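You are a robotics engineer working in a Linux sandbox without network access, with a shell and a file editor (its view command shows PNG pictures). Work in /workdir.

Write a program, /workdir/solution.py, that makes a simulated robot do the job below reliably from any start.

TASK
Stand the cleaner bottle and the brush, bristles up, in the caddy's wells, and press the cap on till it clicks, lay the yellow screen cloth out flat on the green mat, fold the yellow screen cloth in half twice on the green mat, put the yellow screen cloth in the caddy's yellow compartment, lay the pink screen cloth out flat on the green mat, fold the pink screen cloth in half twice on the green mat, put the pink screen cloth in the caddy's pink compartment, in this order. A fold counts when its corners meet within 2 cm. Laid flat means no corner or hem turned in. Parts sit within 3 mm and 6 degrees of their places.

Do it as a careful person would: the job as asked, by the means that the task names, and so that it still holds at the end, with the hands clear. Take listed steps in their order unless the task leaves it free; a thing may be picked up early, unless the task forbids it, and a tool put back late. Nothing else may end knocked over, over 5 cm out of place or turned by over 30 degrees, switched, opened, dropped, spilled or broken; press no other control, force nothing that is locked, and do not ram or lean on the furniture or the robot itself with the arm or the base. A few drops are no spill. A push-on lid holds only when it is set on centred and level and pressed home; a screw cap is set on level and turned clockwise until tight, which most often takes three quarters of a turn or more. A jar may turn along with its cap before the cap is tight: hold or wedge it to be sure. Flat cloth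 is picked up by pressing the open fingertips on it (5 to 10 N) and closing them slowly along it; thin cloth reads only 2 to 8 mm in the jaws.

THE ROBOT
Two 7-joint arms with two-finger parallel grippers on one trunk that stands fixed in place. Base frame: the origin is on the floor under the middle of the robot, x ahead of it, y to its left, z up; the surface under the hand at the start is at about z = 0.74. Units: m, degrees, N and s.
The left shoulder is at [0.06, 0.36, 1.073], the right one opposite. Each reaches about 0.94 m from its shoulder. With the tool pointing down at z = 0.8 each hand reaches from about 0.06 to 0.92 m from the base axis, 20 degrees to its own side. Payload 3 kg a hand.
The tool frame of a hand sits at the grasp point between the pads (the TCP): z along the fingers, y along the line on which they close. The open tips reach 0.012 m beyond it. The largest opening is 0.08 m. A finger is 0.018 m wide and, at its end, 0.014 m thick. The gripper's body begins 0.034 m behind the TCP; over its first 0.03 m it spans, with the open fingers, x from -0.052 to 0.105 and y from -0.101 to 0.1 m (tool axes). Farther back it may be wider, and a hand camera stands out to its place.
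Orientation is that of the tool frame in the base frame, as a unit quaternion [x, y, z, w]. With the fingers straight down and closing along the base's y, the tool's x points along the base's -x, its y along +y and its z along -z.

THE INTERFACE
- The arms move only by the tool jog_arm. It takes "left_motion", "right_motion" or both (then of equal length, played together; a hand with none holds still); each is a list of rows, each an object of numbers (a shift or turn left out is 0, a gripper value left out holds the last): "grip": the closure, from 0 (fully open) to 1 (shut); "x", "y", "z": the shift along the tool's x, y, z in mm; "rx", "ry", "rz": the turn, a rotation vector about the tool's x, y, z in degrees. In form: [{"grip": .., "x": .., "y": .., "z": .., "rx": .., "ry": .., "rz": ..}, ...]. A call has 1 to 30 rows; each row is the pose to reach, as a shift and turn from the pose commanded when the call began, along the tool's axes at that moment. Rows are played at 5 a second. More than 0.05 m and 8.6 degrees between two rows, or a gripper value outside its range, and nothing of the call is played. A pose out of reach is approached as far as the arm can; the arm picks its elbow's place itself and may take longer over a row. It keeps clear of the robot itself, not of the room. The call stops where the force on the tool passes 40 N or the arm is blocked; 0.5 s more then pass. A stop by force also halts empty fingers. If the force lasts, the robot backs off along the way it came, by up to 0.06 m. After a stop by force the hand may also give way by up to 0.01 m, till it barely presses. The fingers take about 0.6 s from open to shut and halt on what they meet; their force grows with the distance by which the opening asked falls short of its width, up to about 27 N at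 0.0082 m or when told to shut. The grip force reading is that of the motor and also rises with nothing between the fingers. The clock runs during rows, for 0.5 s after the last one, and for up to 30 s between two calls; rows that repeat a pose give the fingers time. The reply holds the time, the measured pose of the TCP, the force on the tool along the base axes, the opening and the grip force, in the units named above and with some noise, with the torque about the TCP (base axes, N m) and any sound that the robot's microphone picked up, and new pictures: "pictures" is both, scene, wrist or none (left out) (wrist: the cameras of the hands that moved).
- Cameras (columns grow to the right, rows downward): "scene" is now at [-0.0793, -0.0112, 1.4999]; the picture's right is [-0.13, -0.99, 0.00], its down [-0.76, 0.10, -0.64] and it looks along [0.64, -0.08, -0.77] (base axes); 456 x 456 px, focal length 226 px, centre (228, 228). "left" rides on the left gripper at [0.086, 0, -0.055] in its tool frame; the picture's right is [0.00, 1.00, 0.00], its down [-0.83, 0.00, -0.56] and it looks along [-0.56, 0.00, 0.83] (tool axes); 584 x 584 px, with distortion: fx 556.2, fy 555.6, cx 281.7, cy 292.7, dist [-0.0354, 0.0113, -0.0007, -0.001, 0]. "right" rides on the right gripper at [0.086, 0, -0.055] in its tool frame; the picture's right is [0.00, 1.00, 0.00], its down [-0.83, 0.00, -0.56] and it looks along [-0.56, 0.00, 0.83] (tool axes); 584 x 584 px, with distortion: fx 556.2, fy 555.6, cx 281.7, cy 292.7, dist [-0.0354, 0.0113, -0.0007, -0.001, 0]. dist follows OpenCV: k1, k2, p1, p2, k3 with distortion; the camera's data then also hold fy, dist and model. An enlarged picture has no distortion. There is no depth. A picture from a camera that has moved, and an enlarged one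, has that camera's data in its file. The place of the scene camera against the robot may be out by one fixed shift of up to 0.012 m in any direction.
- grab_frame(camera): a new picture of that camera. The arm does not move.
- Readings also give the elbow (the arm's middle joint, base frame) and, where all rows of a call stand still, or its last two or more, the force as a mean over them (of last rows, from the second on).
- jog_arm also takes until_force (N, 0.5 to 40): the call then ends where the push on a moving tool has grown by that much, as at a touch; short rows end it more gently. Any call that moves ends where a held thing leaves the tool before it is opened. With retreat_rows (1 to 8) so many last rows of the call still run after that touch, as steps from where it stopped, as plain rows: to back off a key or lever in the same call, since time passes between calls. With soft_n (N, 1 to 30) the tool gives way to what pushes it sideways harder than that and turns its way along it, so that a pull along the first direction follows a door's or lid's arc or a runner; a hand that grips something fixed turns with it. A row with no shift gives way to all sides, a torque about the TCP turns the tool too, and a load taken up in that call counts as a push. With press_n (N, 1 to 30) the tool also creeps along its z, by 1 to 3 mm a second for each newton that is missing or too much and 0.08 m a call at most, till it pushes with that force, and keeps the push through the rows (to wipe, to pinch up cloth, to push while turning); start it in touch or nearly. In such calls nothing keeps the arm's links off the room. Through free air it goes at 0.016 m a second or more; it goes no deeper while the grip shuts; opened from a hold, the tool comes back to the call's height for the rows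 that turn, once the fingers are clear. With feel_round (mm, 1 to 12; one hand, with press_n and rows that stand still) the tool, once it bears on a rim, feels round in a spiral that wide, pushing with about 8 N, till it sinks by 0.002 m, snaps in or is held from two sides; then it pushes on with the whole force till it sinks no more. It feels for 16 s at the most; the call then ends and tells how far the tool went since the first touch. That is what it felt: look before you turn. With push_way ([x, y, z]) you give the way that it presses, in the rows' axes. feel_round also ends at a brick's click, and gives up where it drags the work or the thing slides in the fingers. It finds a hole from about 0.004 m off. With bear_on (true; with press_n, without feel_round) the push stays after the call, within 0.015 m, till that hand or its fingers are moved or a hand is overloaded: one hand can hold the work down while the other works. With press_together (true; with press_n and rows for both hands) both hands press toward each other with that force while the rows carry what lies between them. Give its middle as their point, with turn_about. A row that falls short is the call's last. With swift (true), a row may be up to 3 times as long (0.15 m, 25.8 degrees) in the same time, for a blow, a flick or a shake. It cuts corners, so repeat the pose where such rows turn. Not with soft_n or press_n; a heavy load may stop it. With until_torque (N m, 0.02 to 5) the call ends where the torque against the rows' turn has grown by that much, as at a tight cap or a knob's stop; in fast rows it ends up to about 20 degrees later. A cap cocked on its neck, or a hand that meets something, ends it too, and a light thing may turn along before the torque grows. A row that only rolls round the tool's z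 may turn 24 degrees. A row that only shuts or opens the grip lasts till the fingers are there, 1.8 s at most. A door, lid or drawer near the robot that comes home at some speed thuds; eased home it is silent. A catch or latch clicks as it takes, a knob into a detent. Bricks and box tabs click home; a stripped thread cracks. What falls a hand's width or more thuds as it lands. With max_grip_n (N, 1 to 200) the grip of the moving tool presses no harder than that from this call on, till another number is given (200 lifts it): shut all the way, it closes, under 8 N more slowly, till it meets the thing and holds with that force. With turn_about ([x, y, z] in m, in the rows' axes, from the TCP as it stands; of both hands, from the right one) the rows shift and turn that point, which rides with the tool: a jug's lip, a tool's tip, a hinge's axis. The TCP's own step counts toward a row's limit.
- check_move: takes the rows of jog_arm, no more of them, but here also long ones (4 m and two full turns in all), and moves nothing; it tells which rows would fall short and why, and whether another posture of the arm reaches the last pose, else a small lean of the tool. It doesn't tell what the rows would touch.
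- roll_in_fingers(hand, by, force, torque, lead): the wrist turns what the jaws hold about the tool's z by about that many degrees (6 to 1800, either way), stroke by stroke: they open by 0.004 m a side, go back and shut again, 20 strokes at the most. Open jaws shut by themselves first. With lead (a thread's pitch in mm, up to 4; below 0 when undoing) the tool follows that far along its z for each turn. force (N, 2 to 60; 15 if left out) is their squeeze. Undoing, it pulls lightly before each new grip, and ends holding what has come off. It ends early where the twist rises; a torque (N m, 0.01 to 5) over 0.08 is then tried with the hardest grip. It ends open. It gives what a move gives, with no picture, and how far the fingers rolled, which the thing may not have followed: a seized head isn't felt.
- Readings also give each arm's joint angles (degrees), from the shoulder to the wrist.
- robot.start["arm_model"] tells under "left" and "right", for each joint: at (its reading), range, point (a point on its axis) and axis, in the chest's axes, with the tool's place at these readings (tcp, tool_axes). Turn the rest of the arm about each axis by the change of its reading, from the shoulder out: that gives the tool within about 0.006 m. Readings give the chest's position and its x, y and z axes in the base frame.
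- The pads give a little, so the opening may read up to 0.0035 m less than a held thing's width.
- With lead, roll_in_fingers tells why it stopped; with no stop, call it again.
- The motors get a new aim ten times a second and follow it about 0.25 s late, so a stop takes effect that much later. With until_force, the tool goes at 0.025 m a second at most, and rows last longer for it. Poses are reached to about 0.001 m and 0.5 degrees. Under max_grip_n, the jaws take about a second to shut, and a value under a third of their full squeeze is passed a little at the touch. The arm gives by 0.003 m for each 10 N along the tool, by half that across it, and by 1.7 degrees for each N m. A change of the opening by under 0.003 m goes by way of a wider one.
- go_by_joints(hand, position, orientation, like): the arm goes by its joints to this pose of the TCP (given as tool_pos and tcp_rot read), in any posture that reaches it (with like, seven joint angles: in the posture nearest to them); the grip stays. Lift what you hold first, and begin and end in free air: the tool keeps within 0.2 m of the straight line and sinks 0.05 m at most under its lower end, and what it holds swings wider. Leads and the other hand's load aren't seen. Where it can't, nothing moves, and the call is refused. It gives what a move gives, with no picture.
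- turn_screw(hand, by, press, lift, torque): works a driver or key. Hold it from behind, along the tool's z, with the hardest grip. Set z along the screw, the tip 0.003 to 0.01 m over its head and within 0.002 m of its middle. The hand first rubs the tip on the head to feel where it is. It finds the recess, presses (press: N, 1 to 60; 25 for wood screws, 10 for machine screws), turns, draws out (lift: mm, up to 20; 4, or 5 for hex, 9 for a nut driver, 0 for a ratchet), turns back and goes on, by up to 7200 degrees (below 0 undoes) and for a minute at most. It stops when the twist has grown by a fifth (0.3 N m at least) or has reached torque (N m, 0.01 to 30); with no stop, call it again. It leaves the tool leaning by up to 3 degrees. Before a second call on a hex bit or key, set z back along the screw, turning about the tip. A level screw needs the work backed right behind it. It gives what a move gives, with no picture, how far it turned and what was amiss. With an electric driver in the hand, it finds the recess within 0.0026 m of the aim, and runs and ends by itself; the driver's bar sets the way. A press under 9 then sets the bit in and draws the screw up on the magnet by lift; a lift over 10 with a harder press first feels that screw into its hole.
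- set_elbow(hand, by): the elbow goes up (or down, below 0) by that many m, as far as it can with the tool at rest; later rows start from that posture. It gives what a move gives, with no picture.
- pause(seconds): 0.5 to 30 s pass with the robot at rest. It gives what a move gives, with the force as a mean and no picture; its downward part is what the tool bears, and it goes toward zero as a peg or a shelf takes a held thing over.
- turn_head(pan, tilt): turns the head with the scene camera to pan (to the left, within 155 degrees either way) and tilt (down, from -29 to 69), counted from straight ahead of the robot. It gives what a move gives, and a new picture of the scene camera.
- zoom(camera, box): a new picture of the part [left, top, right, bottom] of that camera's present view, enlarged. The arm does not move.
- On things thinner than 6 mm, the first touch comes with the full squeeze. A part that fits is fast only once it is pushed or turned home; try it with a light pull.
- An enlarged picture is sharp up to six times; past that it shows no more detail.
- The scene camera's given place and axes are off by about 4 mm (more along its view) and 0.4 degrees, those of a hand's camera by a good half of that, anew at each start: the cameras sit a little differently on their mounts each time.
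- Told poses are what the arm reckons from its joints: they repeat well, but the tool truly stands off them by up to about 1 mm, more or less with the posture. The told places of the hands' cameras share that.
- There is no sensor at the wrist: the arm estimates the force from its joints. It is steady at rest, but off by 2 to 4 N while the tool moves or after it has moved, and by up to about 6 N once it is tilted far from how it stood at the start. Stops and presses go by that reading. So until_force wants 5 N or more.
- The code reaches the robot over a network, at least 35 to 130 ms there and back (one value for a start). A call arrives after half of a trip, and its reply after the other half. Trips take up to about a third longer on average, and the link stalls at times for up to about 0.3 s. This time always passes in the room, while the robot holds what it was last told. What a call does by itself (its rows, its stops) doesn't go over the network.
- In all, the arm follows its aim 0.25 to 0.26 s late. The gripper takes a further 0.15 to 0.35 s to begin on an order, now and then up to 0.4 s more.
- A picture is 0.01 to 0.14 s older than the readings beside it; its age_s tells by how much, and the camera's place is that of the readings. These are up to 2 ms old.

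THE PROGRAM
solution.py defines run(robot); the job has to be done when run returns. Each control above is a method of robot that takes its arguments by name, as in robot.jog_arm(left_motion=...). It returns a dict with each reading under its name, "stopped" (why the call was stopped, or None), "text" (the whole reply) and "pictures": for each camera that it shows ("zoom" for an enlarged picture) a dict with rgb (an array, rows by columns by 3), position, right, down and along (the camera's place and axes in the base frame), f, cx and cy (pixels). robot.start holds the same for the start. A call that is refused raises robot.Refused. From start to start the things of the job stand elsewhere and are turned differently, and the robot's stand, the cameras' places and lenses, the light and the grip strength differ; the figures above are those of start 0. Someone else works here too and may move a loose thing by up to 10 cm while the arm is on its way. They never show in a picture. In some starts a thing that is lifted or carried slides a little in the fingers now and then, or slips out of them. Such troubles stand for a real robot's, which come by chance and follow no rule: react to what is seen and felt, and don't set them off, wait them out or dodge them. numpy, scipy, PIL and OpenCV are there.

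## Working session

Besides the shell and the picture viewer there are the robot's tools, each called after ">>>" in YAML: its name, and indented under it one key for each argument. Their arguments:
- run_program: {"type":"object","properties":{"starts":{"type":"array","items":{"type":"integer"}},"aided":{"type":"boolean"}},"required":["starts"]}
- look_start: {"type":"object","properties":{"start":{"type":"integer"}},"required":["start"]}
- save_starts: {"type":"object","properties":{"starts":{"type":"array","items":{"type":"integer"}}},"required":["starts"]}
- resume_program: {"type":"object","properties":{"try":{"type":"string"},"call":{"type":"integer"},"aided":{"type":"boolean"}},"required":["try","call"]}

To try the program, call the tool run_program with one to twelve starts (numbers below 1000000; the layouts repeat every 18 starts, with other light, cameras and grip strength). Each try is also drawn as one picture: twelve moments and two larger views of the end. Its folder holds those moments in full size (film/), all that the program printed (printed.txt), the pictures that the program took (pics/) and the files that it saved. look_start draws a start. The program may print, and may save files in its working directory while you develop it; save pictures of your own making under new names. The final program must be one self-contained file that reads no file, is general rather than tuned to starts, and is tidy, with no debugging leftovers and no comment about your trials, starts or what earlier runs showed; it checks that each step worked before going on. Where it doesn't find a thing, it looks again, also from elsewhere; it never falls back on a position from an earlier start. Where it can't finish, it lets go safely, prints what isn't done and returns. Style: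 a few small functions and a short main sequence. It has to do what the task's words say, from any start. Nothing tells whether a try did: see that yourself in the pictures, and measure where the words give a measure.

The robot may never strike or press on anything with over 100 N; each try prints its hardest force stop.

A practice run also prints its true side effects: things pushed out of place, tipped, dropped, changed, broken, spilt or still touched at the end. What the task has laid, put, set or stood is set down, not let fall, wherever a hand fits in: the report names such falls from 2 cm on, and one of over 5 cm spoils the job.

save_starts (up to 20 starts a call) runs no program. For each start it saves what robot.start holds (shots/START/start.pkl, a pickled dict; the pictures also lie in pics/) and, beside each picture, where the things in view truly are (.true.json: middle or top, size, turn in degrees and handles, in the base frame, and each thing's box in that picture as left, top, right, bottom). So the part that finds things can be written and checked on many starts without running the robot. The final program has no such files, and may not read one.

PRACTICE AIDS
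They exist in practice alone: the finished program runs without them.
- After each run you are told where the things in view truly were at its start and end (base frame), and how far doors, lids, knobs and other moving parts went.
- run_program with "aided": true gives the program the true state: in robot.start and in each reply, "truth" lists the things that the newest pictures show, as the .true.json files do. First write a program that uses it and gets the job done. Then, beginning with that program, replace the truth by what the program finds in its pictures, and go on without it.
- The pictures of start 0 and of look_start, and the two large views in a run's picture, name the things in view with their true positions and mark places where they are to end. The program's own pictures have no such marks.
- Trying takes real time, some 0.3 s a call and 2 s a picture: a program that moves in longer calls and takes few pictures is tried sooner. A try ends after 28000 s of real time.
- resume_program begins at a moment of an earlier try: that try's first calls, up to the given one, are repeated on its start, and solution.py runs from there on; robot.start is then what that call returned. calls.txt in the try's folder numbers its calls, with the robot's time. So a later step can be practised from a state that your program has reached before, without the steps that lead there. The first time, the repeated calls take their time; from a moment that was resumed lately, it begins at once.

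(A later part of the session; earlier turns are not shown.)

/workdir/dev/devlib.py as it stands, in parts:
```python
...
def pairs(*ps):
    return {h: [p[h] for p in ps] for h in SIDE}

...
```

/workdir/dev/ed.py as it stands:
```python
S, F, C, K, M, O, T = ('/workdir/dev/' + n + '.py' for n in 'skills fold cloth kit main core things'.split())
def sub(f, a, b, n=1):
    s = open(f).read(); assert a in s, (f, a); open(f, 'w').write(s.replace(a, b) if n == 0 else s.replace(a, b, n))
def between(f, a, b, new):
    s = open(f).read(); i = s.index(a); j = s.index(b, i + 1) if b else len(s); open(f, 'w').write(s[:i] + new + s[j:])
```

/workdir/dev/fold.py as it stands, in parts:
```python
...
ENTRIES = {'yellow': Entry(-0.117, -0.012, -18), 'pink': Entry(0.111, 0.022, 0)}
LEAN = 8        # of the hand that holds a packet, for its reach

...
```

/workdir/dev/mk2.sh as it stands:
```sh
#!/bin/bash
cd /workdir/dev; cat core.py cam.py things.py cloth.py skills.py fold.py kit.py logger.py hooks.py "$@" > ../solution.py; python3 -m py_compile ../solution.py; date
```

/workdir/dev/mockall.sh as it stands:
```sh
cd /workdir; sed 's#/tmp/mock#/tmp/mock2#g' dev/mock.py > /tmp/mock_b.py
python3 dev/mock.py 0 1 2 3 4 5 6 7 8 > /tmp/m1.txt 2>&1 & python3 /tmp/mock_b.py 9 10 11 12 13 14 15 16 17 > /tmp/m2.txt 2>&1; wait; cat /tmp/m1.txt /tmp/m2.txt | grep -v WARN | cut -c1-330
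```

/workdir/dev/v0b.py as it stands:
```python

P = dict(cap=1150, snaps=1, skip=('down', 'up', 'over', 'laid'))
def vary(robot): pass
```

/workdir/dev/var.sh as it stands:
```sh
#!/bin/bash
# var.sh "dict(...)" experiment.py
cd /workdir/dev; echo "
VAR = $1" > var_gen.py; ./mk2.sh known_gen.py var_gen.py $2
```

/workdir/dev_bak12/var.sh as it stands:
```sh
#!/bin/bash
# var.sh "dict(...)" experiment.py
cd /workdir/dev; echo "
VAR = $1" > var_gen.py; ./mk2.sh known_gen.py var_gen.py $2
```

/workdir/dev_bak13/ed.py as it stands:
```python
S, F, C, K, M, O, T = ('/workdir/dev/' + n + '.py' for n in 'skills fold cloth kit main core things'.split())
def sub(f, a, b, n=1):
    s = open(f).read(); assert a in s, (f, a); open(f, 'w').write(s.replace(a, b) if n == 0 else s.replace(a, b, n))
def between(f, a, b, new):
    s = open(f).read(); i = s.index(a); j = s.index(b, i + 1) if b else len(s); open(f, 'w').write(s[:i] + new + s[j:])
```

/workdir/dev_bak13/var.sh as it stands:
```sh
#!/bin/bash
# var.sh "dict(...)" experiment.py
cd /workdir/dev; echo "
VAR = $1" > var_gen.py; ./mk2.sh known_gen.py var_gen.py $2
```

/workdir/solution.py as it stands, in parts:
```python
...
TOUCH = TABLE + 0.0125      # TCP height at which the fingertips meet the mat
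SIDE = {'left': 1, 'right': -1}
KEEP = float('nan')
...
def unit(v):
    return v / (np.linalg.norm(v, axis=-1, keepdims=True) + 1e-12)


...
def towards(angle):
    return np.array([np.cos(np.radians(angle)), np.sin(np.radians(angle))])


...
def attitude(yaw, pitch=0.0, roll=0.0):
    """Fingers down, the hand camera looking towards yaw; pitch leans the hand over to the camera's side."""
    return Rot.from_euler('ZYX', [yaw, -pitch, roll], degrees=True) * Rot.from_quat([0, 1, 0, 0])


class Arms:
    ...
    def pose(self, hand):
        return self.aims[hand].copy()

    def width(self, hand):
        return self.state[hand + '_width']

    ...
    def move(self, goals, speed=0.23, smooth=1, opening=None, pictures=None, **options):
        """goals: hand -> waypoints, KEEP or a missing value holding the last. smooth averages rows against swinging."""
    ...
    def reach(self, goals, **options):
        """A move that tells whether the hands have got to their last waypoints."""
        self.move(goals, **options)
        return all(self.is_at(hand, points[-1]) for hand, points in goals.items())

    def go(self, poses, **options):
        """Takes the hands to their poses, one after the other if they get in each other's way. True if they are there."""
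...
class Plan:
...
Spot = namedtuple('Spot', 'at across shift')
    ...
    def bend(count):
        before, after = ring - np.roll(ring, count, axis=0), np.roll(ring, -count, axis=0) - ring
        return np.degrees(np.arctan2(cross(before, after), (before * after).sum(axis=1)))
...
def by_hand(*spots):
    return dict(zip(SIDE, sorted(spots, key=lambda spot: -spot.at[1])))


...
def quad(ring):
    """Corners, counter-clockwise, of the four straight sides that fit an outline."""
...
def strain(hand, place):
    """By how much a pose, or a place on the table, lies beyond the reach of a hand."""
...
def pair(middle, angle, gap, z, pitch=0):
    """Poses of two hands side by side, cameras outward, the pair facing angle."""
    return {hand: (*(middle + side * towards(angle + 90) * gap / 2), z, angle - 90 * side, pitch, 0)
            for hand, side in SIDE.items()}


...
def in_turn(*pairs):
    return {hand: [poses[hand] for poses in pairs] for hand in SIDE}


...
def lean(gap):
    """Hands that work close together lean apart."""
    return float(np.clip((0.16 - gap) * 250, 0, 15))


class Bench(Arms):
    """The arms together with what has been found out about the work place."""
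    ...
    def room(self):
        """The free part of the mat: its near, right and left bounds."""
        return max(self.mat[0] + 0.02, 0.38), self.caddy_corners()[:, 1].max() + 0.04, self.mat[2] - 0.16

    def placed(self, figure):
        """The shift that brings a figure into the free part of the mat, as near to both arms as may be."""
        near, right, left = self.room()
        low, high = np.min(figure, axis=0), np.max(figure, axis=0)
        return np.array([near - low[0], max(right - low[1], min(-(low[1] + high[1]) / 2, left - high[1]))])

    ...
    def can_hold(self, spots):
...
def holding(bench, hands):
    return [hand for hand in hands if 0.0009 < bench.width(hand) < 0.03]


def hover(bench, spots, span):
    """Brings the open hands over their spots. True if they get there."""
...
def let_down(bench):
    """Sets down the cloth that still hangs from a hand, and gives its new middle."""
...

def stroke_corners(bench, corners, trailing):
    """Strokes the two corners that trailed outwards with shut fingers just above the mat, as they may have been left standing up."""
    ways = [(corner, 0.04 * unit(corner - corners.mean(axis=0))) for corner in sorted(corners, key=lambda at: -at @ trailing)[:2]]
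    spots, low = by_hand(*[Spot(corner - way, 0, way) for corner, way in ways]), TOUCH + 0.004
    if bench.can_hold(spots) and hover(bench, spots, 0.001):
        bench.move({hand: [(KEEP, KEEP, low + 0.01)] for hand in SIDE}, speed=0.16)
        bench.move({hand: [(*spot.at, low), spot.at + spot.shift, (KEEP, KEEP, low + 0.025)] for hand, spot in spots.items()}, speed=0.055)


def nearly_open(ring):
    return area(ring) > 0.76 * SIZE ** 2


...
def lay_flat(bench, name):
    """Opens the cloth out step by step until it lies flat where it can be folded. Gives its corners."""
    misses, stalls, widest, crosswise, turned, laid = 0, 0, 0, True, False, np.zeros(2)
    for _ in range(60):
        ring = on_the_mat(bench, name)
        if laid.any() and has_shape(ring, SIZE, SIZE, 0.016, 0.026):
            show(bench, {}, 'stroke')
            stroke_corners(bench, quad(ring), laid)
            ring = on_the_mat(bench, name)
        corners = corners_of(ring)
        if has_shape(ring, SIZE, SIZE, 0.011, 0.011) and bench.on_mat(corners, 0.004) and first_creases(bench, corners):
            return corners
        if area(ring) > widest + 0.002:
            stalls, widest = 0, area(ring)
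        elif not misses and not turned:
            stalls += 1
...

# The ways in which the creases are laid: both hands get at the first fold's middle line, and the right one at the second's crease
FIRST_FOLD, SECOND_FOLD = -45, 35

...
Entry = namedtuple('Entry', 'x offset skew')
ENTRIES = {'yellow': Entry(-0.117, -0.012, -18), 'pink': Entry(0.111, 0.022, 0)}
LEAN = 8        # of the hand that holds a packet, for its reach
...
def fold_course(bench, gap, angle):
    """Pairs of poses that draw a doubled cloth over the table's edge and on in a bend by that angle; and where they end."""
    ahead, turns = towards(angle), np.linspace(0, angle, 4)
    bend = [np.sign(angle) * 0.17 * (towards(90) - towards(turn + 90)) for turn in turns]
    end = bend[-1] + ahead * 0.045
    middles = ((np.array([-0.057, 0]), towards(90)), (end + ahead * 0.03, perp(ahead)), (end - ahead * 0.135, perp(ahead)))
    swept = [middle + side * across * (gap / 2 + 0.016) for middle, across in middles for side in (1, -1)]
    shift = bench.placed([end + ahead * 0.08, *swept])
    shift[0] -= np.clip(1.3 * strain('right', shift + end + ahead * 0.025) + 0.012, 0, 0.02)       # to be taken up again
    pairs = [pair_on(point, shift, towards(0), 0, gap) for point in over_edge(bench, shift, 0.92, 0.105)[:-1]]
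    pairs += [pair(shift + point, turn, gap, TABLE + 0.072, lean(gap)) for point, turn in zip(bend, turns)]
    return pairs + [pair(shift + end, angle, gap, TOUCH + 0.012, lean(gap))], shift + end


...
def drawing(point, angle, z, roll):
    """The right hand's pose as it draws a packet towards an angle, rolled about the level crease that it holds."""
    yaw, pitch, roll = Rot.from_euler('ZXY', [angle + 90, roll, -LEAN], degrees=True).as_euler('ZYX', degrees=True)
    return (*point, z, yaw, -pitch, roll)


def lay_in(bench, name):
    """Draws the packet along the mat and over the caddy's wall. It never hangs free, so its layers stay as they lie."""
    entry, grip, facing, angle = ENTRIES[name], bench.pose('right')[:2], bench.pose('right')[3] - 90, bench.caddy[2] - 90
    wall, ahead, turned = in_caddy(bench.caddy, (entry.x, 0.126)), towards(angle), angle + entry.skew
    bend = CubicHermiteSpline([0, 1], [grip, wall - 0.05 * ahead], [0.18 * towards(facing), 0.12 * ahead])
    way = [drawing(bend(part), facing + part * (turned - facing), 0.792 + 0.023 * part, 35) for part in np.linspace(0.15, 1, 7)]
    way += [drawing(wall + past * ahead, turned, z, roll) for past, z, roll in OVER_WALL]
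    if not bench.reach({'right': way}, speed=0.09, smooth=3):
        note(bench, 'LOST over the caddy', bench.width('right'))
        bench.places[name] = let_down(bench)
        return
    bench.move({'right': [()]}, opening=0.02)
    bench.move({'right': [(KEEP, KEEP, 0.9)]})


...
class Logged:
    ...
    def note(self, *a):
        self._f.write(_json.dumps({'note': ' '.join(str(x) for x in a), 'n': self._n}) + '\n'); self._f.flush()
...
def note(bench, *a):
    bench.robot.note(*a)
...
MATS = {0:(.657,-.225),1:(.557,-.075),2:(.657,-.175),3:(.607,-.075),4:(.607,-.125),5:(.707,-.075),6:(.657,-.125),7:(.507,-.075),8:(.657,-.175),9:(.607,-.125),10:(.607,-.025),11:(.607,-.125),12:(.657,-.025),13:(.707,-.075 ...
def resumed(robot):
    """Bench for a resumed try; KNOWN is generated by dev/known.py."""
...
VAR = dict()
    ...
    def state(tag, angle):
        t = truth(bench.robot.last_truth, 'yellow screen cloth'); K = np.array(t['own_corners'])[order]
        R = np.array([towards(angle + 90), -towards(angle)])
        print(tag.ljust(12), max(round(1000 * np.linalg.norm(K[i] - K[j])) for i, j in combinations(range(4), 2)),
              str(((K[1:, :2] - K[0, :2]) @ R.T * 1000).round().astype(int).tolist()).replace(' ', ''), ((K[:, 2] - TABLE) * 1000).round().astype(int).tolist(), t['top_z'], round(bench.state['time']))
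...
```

View /workdir/view/b.png

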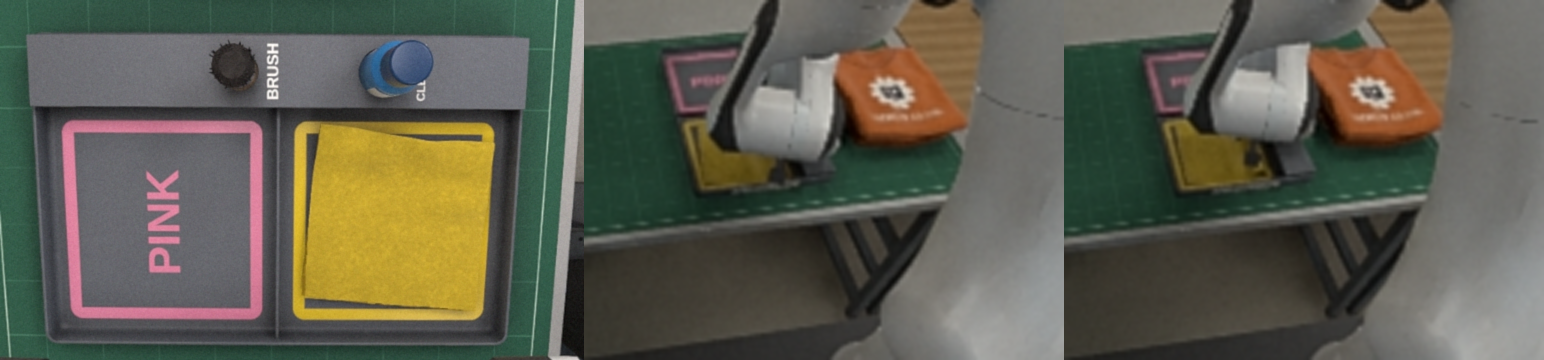

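```bash
cd /workdir; python3 - <<'EOF'
exec(open('/workdir/dev/ed.py').read())
sub(F,"""# The ways in which the creases are laid: both hands get at the first fold's middle line, and the right one at the second's crease
FIRST_FOLD, SECOND_FOLD = -45, 35""","""# The ways in which the creases are laid: both hands get at the first fold's middle line, and the second heads for the caddy
FIRST_FOLD, SECOND_FOLD = -45, -35""")
sub(F,"""    shift = bench.placed([end + ahead * 0.08, *swept])
""","""    shift = bench.placed([end + (ahead * 0.08 if angle == FIRST_FOLD else (0, -0.19)), *swept])
    if angle == SECOND_FOLD:
        shift[0] = bench.mat[0] + 0.077
""")
sub(F,"Entry(-0.117, -0.012, -18)","Entry(-0.112, -0.012, -12)")
sub(F,"""    way = [drawing(bend(part), facing + part * (turned - facing), 0.792 + 0.023 * part, 35) for part in np.linspace(0.15, 1, 7)]
""","""    way = [drawing(bend(part), facing + part * (turned - facing), 0.792 + 0.023 * part, 15 + 22 * part)
           for part in np.linspace(0.15, 1, 7)]
""")
s=open(S).read()
a=s.index("def stroke_corners"); b=s.index("def nearly_open")
s=s[:a]+'''def stroke_corners(bench, corners):
    """Strokes the corners outwards with shut fingers just above the mat, as they may have been left standing up."""
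    ways = [(corner, 0.04 * unit(corner - corners.mean(axis=0))) for corner in sorted(corners, key=lambda at: -at[0])]
    for two in (ways[:2], ways[2:]):
        spots, low = by_hand(*[Spot(corner - way, 0, way) for corner, way in two]), TOUCH + 0.004
        if bench.can_hold(spots) and hover(bench, spots, 0.001):
            bench.move({hand: [(KEEP, KEEP, low + 0.01)] for hand in SIDE}, speed=0.16)
            bench.move({hand: [(*spot.at, low), spot.at + spot.shift, (KEEP, KEEP, low + 0.025)] for hand, spot in spots.items()},
                       speed=0.055)


'''+s[b:]
s=s.replace("stroke_corners(bench, quad(ring), laid)","stroke_corners(bench, quad(ring))")
open(S,'w').write(s)
EOF
cat > dev/h23.py <<'EOF'

P = dict(cap=9999, snaps=0)
LAY = {0: [0.689, -0.432], 1: [0.597, -0.235], 2: [0.675, -0.334], 3: [0.591, -0.241], 4: [0.638, -0.298], 5: [0.726, -0.244], 6: [0.636, -0.284], 7: [0.521, -0.233], 8: [0.7, -0.334], 9: [0.605, -0.295], 10: [0.677, -0.184], 11: [0.591, -0.297], 12: [0.635, -0.235], 13: [0.727, -0.235], 14: [0.576, -0.256], 15: [0.693, -0.237], 16: [0.58, -0.187], 17: [0.58, -0.352]}
YAW = {0:1,1:8,2:10,3:0,4:-6,5:-5,6:1,7:1,8:5,9:0,10:8,11:-1,12:0,13:10,14:2,15:14,16:6,17:7}
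def pretend(bench, k):
    mx, my = MATS[k]; bench.mat = (mx - 0.25, mx + 0.25, my + 0.585); bench.caddy = np.array([*LAY[k], YAW[k]])
def way_of(bench, name, end):
    class B: pass
    b = B(); b.caddy = bench.caddy; got = []
    grip = end + towards(SECOND_FOLD) * 0.0 + ENTRIES[name].offset * towards(SECOND_FOLD + 90)
    b.pose = lambda h: np.array([*grip, 0.76, SECOND_FOLD + 90, LEAN, 0])
    b.reach = lambda g, **k: got.extend(g['right']) or True
    b.move = lambda *a, **k: None
    lay_in(b, name)
    return [(*grip, 0.76, SECOND_FOLD + 90, LEAN, 0)] + got
def run(robot):
    robot, bench, start, tag = resumed(robot)
    bench.move({'left': [(0.53, 0.4, 1.03, -90, 0, 0)]})
    for k in VAR['check']:
        pretend(bench, k); pairs, end = fold_course(bench, 0.115, SECOND_FOLD)
        for name in ENTRIES:
            origin, back = bench.pose('right')[:3], attitude(*bench.pose('right')[3:]).inv()
            rows = [dict(zip(('x', 'y', 'z', 'rx', 'ry', 'rz'), map(float, (*back.apply(q[:3] - origin) * 1000, *(back * attitude(*q[3:])).as_rotvec(degrees=True))))) for q in map(np.array, way_of(bench, name, end))]
            print(k, name, robot.check_move(right_motion=rows)['text'][:300])
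    for k in VAR['dry']:
        pretend(bench, k); pairs, end = fold_course(bench, 0.115, SECOND_FOLD)
        a = bench.go(pair(end + (0.03, 0), 45, 0.115, 0.92, lean(0.115))), bench.reach(in_turn(pairs[0]), smooth=2), bench.reach(in_turn(*pairs[1:]), speed=0.2, smooth=2)
        print(k, a, end.round(3), bench.state['left_joint angles'], bench.state['right_joint angles'], round(bench.state['time']))
        bench.move({hand: [(KEEP, KEEP, 0.92)] for hand in SIDE})
EOF
bash dev/var.sh "dict(check=[7,17,14,16,3,0,5,13,15,10], dry=[10,7,13])" h23.py; python3 - <<'EOF'
import sys; sys.path.insert(0,'/workdir')
from solution import *
b=Bench.__new__(Bench)
for k in range(18):
    pretend(b,k); pairs,end=fold_course(b,0.115,SECOND_FOLD)
    st=[round(1000*max(strain(h,p[h]) for p in pairs[3:])) for h in SIDE]
    o=[]
    for n in ENTRIES:
        w=way_of(b,n,end); o.append((round(1000*max(strain('right',p) for p in w)), ((np.array(w[7][:2])-w[0][:2])*1000).round().astype(int).tolist()))
    print(k,end.round(3),st,o,'left hand start',np.round(pairs[0]['left'][:2],2),'room',np.round(b.room(),2))
EOF
```

```text
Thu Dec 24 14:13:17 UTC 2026
0 [0.618 0.026] [-125, -187] [(-137, [-38, -274]), (-69, [166, -298])] left hand start [0.35 0.14] room [ 0.43 -0.26  0.2 ]
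1 [0.518 0.149] [-73, -87] [(-141, [-50, -215]), (-107, [151, -212])] left hand start [0.25 0.26] room [ 0.38 -0.04  0.35]
2 [0.618 0.056] [-136, -179] [(-123, [-77, -226]), (-79, [123, -215])] left hand start [0.35 0.17] room [ 0.43 -0.13  0.25]
3 [0.568 0.117] [-130, -137] [(-128, [-82, -172]), (-90, [121, -200])] left hand start [0.3  0.23] room [ 0.38 -0.07  0.35]
4 [0.568 0.08 ] [-137, -137] [(-151, [-16, -181]), (-94, [186, -232])] left hand start [0.3  0.19] room [ 0.38 -0.11  0.3 ]
5 [0.658 0.131] [-120, -106] [(-49, [-21, -180]), (3, [182, -227])] left hand start [0.4  0.24] room [ 0.48 -0.06  0.35]
6 [0.618 0.077] [-143, -167] [(-113, [-91, -178]), (-70, [113, -201])] left hand start [0.35 0.19] room [ 0.43 -0.11  0.3 ]
7 [0.468 0.128] [-34, -37] [(-122, [-56, -178]), (-155, [148, -201])] left hand start [0.2  0.24] room [ 0.38 -0.06  0.35]
8 [0.618 0.041] [-131, -187] [(-128, [-38, -199]), (-58, [164, -208])] left hand start [0.35 0.15] room [ 0.43 -0.15  0.25]
9 [0.568 0.063] [-137, -137] [(-161, [-68, -172]), (-119, [135, -200])] left hand start [0.3  0.18] room [ 0.38 -0.13  0.3 ]
10 [0.568 0.2  ] [-110, -125] [(-71, [-20, -215]), (-35, [181, -212])] left hand start [0.3  0.31] room [0.38 0.01 0.4 ]
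11 [0.568 0.064] [-137, -137] [(-161, [-79, -174]), (-119, [124, -205])] left hand start [0.3  0.18] room [ 0.38 -0.13  0.3 ]
12 [0.618 0.123] [-156, -140] [(-88, [-88, -172]), (-46, [115, -200])] left hand start [0.35 0.24] room [ 0.43 -0.07  0.4 ]
13 [0.648 0.155] [-134, -98] [(-45, [-55, -226]), (-1, [145, -215])] left hand start [0.4  0.27] room [ 0.48 -0.04  0.35]
14 [0.518 0.109] [-87, -87] [(-169, [-54, -183]), (-133, [150, -203])] left hand start [0.25 0.22] room [ 0.38 -0.08  0.35]
15 [0.618 0.164] [-165, -114] [(-61, [-70, -248]), (-21, [127, -222])] left hand start [0.35 0.28] room [ 0.43 -0.03  0.35]
16 [0.568 0.191] [-112, -132] [(-78, [-111, -205]), (-45, [91, -209])] left hand start [0.3 0.3] room [0.38 0.   0.4 ]
17 [0.518 0.029] [-87, -87] [(-166, [-64, -210]), (-176, [138, -211])] left hand start [0.25 0.14] room [ 0.38 -0.16  0.25]
```

>>> resume_program:
  try: "runs/087_start135"
  call: 126
  aided: true

```text
start 135: the program ran to its end; ended at 373 s after 35 calls; force stops 0; side effects: none; picture: runs/094_start135/film.png
truly, at the start (base frame, m): cleaning caddy middle [0.605, -0.295, 0.758], turned -93.0 degrees; screen cleaner bottle middle [0.555, -0.293, 0.803], turned -93.0 degrees; dusting brush middle [0.658, -0.238, 0.791], turned -93.0 degrees; bottle cap middle [0.464, -0.224, 0.76], turned 87.0 degrees; yellow screen cloth middle [0.488, 0.308, 0.758], its own corners [[0.428, 0.239, 0.741], [0.477, 0.314, 0.741], [0.534, 0.408, 0.741], [0.571, 0.335, 0.753]], 21% lying open; green mat top [0.607, -0.125, 0.74], turned -90.0 degrees; caddy's yellow compartment top [0.51, -0.264, 0.744], turned -93.0 degrees; pink screen cloth middle [0.725, 0.304, 0.761], its own corners [[0.634, 0.255, 0.741], [0.67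, 0.363, 0.742], [0.682, 0.404, 0.769], [0.798, 0.228, 0.767]], 27% lying open; caddy's pink compartment top [0.704, -0.273, 0.744], turned -93.0 degrees; orange t-shirt middle [0.571, -0.596, 0.793], its own corners (two of the hem, then the upper outer ends) [[0.691, -0.576, 0.795], [0.687, -0.641, 0.79], [0.6, -0.667, 0.791], [0.605, -0.525, 0.793]], the middle of its top edge [0.696, -0.597, 0.789], 28% lying open
truly, at the end (base frame, m): cleaning caddy middle [0.601, -0.305, 0.758], turned -90.0 degrees; screen cleaner bottle middle [0.521, -0.402, 0.803], turned -90.0 degrees; yellow screen cloth middle [0.526, 0.016, 0.744], its own corners [[0.432, 0.041, 0.742], [0.435, 0.042, 0.745], [0.436, 0.051, 0.741], [0.432, 0.045, 0.741]], 28% lying open; green mat top [0.607, -0.125, 0.74], turned -90.0 degrees; caddy's yellow compartment top [0.504, -0.278, 0.744], turned -90.0 degrees; pink screen cloth middle [0.745, 0.411, 0.759], its own corners [[0.74, 0.362, 0.741], [0.662, 0.44, 0.741], [0.786, 0.323, 0.741], [0.831, 0.36, 0.746]], 23% lying open; caddy's pink compartment top [0.698, -0.278, 0.744], turned -90.0 degrees
7 yellow every row is in reach
7 pink every row is in reach
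17 yellow every row is in reach
17 pink every row is in reach
14 yellow every row is in reach
14 pink every row is in reach
16 yellow every row is in reach
16 pink every row is in reach
3 yellow every row is in reach
3 pink every row is in reach
0 yellow every row is in reach
0 pink every row is in reach
5 yellow every row is in reach
5 pink every row is in reach
13 yellow every row is in reach
13 pink every row is in reach
15 yellow every row is in reach
15 pink every row is in reach
10 yellow every row is in reach
10 pink every row is in reach
10 (True, True, True) [0.568 0.2  ] [-15.0, 37.3, 23.7, 120.1, -8.7, 31.3, -112.6] [45.5, 48.1, 1.7, 97.6, 2.0, 23.1, -10.2] 345
7 (True, True, True) [0.468 0.128] [-31.9, 39.5, 44.3, 134.7, -41.2, 26.1, -80.0] [54.6, 34.9, -3.1, 125.2, 15.1, 8.9, -17.3] 358
13 (False, True, True) [0.648 0.155] [-24.4, 55.5, 40.8, 98.5, -33.5, 45.6, -95.6] [46.6, 52.3, -7.3, 89.5, 17.4, 28.5, -26.8] 371
```

```bash
cd /workdir; python3 - <<'EOF'
exec(open('/workdir/dev/ed.py').read())
sub(F,"15 + 22 * part)","10 + 27 * part ** 2)")
sub(F,"""    if not bench.reach({'right': way}, speed=0.09, smooth=3):
        note(bench, 'LOST over the caddy', bench.width('right'))
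        bench.places[name] = let_down(bench)
        return
""","""    arrived = bench.reach({'right': way}, speed=0.09, smooth=3)
    note(bench, 'ARRIVED' if arrived else 'LOST over the caddy', bench.width('right'), bench.state['stopped'])
    if not arrived and holding(bench, ['right']):
        bench.places[name] = let_down(bench)
        return
""")
EOF
bash dev/var.sh "dict()" h23.py; python3 - <<'EOF'
import sys; sys.path.insert(0,'/workdir')
from solution import *
import solution
solution.note=lambda *a:None
class B: pass
b=Bench.__new__(Bench)
for k in (5,13,15,10):
    pretend(b,k); pairs,end=fold_course(b,0.115,SECOND_FOLD)
    c=B(); c.caddy=b.caddy; got=[]; c.width=lambda h:0; c.state={'stopped':0}
    c.pose=lambda h: np.array([*(end+0.022*towards(55)),0.76,55,8,0]); c.reach=lambda g,**k: got.extend(g['right']) or True; c.move=lambda *a,**k:None
    lay_in(c,'pink'); print(k,[round(1000*strain('right',p)) for p in got])
EOF
sed -i 's/cap=1150/cap=950/' dev/v0b.py; bash dev/mk2.sh main.py v0b.py; (timeout 100 python3 dev/mock.py 5 7 2>&1 | grep -v WARN | cut -c1-300); cat dev/mock.py | head -60
```

```text
5 [-13, -9, -3, 2, 4, 0, -15, -25, -36, -41, -37, -39]
13 [-7, -8, -8, -9, -11, -16, -26, -29, -30, -31, -28, -27]
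15 [-26, -30, -36, -42, -48, -54, -63, -64, -63, -63, -61, -59]
10 [-38, -39, -39, -38, -39, -43, -55, -62, -68, -70, -68, -68]
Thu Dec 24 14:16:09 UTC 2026
Stopped: time cap. Not done: folding the yellow cloth and putting it away; folding the pink cloth and putting it away
5 calls 420 time 952 {('spread', 'right'): (0.75, [0.77, 0.05, 1.03])}
Stopped: the yellow cloth does not come to lie flat. Not done: folding the yellow cloth and putting it away; folding the pink cloth and putting it away
7 calls 740 time 1704 {}
"""Kinematic stand-in used only to catch crashes before a real try."""
import sys, os, pickle, numpy as np, cv2, random
from scipy.spatial.transform import Rotation as Rot
os.makedirs('/tmp/mock', exist_ok=True); os.chdir('/tmp/mock')
S = {}; exec(compile(open('/workdir/solution.py').read(), 'solution.py', 'exec'), S)
class Refused(Exception): pass
class Robot:
    Refused = Refused
    def __init__(s, n, seed):
        s.start = pickle.load(open(f'/workdir/shots/{n}/start.pkl', 'rb')); s.rng = np.random.default_rng(seed)
        import json, glob
        s.start['truth'] = json.load(open(glob.glob(f'/workdir/shots/{n}/**/*scene.true.json', recursive=True)[0]))
        if isinstance(s.start['truth'], dict): s.start['truth'] = [v for v in s.start['truth'].values() if isinstance(v, list)][0]
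        s.st = {k: v for k, v in s.start.items() if k != 'pictures'}; s.calls = 0; s.worst = {}
        s.mx, s.my = [t for t in s.start['truth'] if t['name'] == 'green mat'][0]['top'][:2]
    def pic(s, h):
        R = Rot.from_quat(s.st[h + '_tcp_rot']); p = dict(s.start['pictures'][h])
        p.update(position=np.array(s.st[h + '_tool_pos']) + R.apply([.086, 0, -.055]), right=R.apply([0, 1, 0]), down=R.apply([-.829, 0, -.559]), along=R.apply([-.559, 0, .829]))
        late = []; im = np.zeros((584, 584, 3), np.uint8); im[:] = (60, 120, 90)
        B = S['_B'][0] if S['_B'] else None
        for nm, col, c in (('yellow', (200, 170, 50), (s.mx - .08, s.my + .3)), ('pink', (220, 110, 150), (s.mx + .15, s.my + .48))):
            q = np.array([[-1, -1], [1, -1], [1, 1], [-1, 1]]) * .1475; k = s.rng.integers(4); a = s.rng.normal() * .06
            st, arg = S['_F'].get(nm, (0, 0))
            if B and nm in B.places and (nm == 'yellow' or 'yellow' in S['_IN']): c = B.places[nm]
            if st == 0 and nm == 'pink' and 'yellow' not in S['_IN']: q = q * .4
            elif st == 0:
                if k == 1: q = np.array([q[0], q[1], q[2], q[2] * .6 + q[3] * .4])
                if k == 2: q = q * s.rng.uniform(.3, 1, (4, 2))
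                if k == 3: q = q[:3]
            elif st == 1: q = q * (.5, 1); a = arg
            elif st == 2: q = q * .515; a = arg
            if nm in S['_IN']: late.append((col, q, S['in_caddy'](B.caddy, S['COMPARTMENTS'][nm]), np.radians(B.caddy[2]))); continue
            q = q @ np.array([[np.cos(a), np.sin(a)], [-np.sin(a), np.cos(a)]]) + c
            cv2.fillPoly(im, [S['project'](p, np.c_[q, np.full(len(q), .74)]).astype(np.int32)], col)
        c = [t for t in s.start['truth'] if t['name'] == 'cleaning caddy'][0]; cad = np.array([*c['centre'][:2], c['yaw'] + 90])
        px = lambda q: S['project'](p, np.c_[S['in_caddy'](cad, q), np.full(len(q), .744)]).astype(np.int32)
        cv2.fillPoly(im, [px(S['rectangle']((0, 0), .195, .128))], (130, 130, 130))
        for n, col in (('yellow', (230, 210, 60)), ('pink', (240, 150, 190))):
            cv2.fillPoly(im, [px(S['printed_frame'](n, .005)), px(S['printed_frame'](n, -.005))], col)
        for col, q, c, a in late:
            q = q @ np.array([[np.cos(a), np.sin(a)], [-np.sin(a), np.cos(a)]]) + c
            cv2.fillPoly(im, [S['project'](p, np.c_[q, np.full(len(q), .745)]).astype(np.int32)], col)
        if not hasattr(s, 'parts'): s.parts = {k: S['in_caddy'](cad, q) for k, q in (('BOTTLE', (-.05, 0)), ('BRUSH', (.05, .06)), ('CAP', (-.145, .065)))}
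        for k, col in (('CAP', (30, 50, 110)), ('BRUSH', (140, 105, 65)), ('BOTTLE', (50, 130, 210))):
            m = S['painted'](p, S[k], np.r_[s.parts[k], .744]); im[m == 2] = col; im[m == 1] = (200, 200, 200)
        p['rgb'] = im
        return p
    def go_by_joints(s, hand, position, orientation, like):
        import json; json.dumps([position, orientation, like])
        s.st[hand + '_tool_pos'], s.st[hand + '_tcp_rot'], s.st[hand + '_joint angles'] = position, orientation, like
        return {**s.st, 'stopped': None, 'text': '', 'pictures': {}}
    def grab_frame(s, camera):
        return {**s.st, 'pictures': {camera: s.pic(camera.replace('scene', 'left'))}}
    def jog_arm(s, pictures=None, **kw):
        s.calls += 1; moved = []
        assert len({len(kw[k]) for k in kw if k.endswith('_motion')}) == 1
        for h in ('left', 'right'):
            rows = kw.get(h + '_motion')
            if rows is None: continue
            assert 1 <= len(rows) <= 30; moved.append(h)
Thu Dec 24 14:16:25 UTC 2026
```

```bash
cd /workdir; sed -n 60,96p dev/mock.py; grep -o '"note": "act[^"]*' /tmp/mock/log.jsonl | cut -c10- | tr '\n' ';' | cut -c1-900
```

```text
            assert 1 <= len(rows) <= 30; moved.append(h)
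            p0, R0 = np.array(s.st[h + '_tool_pos']), Rot.from_quat(s.st[h + '_tcp_rot']); lp, lr = np.zeros(3), Rot.identity()
            for r in rows:
                p, q = np.array([r.get(k, 0) for k in 'xyz']) / 1000, Rot.from_rotvec([r.get('r' + k, 0) for k in 'xyz'], degrees=True)
                assert np.isfinite(p).all() and np.linalg.norm(p - lp) <= .05 and np.degrees((lr.inv() * q).magnitude()) <= 8.6, (p - lp, np.degrees((lr.inv() * q).magnitude()))
                lp, lr = p, q
                P_, R_ = p0 + R0.apply(p), R0 * q
                w = P_ - R_.apply([0, 0, .207]) - np.array([.06, .36 * S['SIDE'][h], 1.073]); z_ = R_.apply([0, 0, 1]); d = float(np.hypot(np.linalg.norm(w - z_ * (w @ z_)) - .088, w @ z_))
                f = sys._getframe(1); names = []
                while f: names.append(f.f_code.co_name); f = f.f_back
                fn = [n for n in names if n not in ('call', 'play', 'move', 'go', 'hover', 'jog_arm', 'reach', 'draw_along')][0]
                if d > s.worst.get((fn, h), (0,))[0]: s.worst[fn, h] = (round(d, 3), P_.round(2).tolist())
                if 'grip' in r: s.st[h + '_width'] = max(.08 * (1 - r['grip']), .005 if s.rng.random() < .97 else 0)
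            s.st[h + '_tool_pos'], s.st[h + '_tcp_rot'] = p0 + R0.apply(lp), (R0 * lr).as_quat()
        if hasattr(s, 'parts') and 'right' in moved:
            tcp = s.st['right_tool_pos']; g = kw['right_motion'][-1].get('grip')
            if g is not None: s.held = next((k for k, q in s.parts.items() if g > .95 and np.linalg.norm(q - tcp[:2]) < .005), None)
            if getattr(s, 'held', None): s.parts[s.held] = tcp[:2].copy(); s.st['right_width'] = S[s.held].grip_width
        if s.rng.random() < .05: s.st[moved[0] + '_joint angles'] = [0, 0, 50, 100, 0, 0, 0]
        s.st['time'] += .2 * len(rows or kw[moved[0] + '_motion']) + .6
        return {**s.st, 'truth': s.start['truth'], 'stopped': None, 'heard': 'snap' if 'feel_round' in kw else None, 'text': '', 'pictures': {h: s.pic(h) for h in moved} if pictures else {}}
S['_B'] = []; S['_F'] = {}; S['_IN'] = set()
_init = S['Bench'].__init__
def init(self, r): _init(self, r); S['_B'][:] = [self]
S['Bench'].__init__ = init
_fold = S['fold']
def fold(bench, name, angle):
    a = _fold(bench, name, angle)
    if a: S['_F'][name] = (1 if angle < 0 else 2, np.radians(angle))
    return a
S['fold'] = fold
_lay = S['lay_in']
def lay_in(bench, name): _lay(bench, name); S['_IN'].add(name)
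S['lay_in'] = lay_in
for n in map(int, sys.argv[1:]):
    S.setdefault('_S', {}).clear(); S['_S']['n'] = 0; S['_F'].clear(); S['_IN'].clear(); S['_B'].clear()
    r = Robot(n, n); S['run'](r); print(n, 'calls', r.calls, 'time', round(r.st['time']), {k: v for k, v in r.worst.items() if v[0] > .713})
act 0 aside;act 1 c2.6F;act 2 turn86;act 3 h0.7F;act 4 turn-86;act 5 fold1;act 6 fold2;act 7 ;act 8 c2.9F;act 9 c2.5N;act 10 c2.9F;act 11 c2.5N;act 12 c2.8F;act 13 drag;act 14 c2.8F;act 15 c2.9F;act 16 c2.5N;act 17 c2.9F;act 18 c2.5N;act 19 c2.9F;act 20 c2.5N;act 21 drag;act 22 c2.8F;act 23 c2.5N;act 24 c2.8F;act 25 c2.5N;act 26 c2.8F;act 27 c2.5N;act 28 drag;act 29 c2.8F;act 30 c2.5N;act 31 c2.8F;act 32 c2.5N;act 33 c2.9F;act 34 drag;act 35 c2.8F;act 36 c2.5N;act 37 c2.9F;act 38 c2.5N;act 39 c2.8F;act 40 c2.5N;act 41 drag;act 42 c2.8F;act 43 c2.8F;act 44 c2.5N;act 45 c2.8F;act 46 c2.8F;act 47 c2.5N;act 48 c2.8F;act 49 drag;act 50 c2.9F;act 51 c2.5N;act 52 c2.8F;act 53 c2.5N;act 54 c2.9F;act 55 drag;act 56 c2.8F;act 57 c2.5N;act 58 c2.9F;act 59 c2.5N;act 60 c2.8F;act 61 drag;act 62 c2.8F;act 63 c2.5N;act 64 c2.8F;act 65 c2.5N;act 66 c2.8F;act 67 drag;
```

```bash
cd /workdir; sed -i "s/(1 if angle < 0 else 2/(1 if angle == S['FIRST_FOLD'] else 2/" dev/mock.py; sed -i 's/^LEAN = 8 /LEAN = 11/' dev/fold.py; grep -n "^LEAN" dev/fold.py; bash dev/mk2.sh main.py v0b.py; timeout 100 bash dev/mockall.sh
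```

```text
18:LEAN = 11       # of the hand that holds a packet, for its reach
0 calls 240 time 534 {('spread', 'left'): (0.715, [0.79, 0.15, 1.1]), ('spread', 'right'): (0.715, [0.79, -0.15, 1.1])}
1 calls 410 time 924 {('spread', 'right'): (0.751, [0.73, 0.08, 1.1])}
2 calls 373 time 840 {('slide', 'right'): (0.72, [0.75, 0.04, 0.76]), ('smooth_out', 'right'): (0.716, [0.75, 0.04, 0.8])}
3 calls 307 time 682 {('slide', 'right'): (0.714, [0.7, 0.1, 0.76])}
4 calls 157 time 344 {}
5 calls 282 time 622 {('spread', 'right'): (0.75, [0.77, 0.05, 1.03])}
Stopped: time cap. Not done: folding the pink cloth and putting it away
6 calls 439 time 963 {('spread', 'right'): (0.733, [0.77, -0.03, 1.1])}
7 calls 178 time 388 {}
8 calls 305 time 685 {('spread', 'right'): (0.737, [0.78, -0.04, 1.1])}
Stopped: the brush is not to be seen standing. Not done: standing the brush in its well; pressing the cap on; folding the yellow cloth and putting it away; folding the pink cloth and putting it away
9 calls 28 time 55 {}
10 calls 393 time 880 {('spread', 'left'): (0.715, [0.77, 0.1, 1.1]), ('spread', 'right'): (0.731, [0.7, 0.09, 1.1])}
11 calls 339 time 768 {('spread', 'right'): (0.725, [0.77, -0.05, 1.1])}
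12 calls 299 time 653 {}
13 calls 333 time 723 {('spread', 'right'): (0.721, [0.73, 0.02, 1.1])}
14 calls 368 time 811 {}
15 calls 296 time 653 {('spread', 'right'): (0.72, [0.72, 0.03, 1.1])}
16 calls 148 time 320 {}
17 calls 156 time 339 {}
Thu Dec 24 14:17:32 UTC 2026
```

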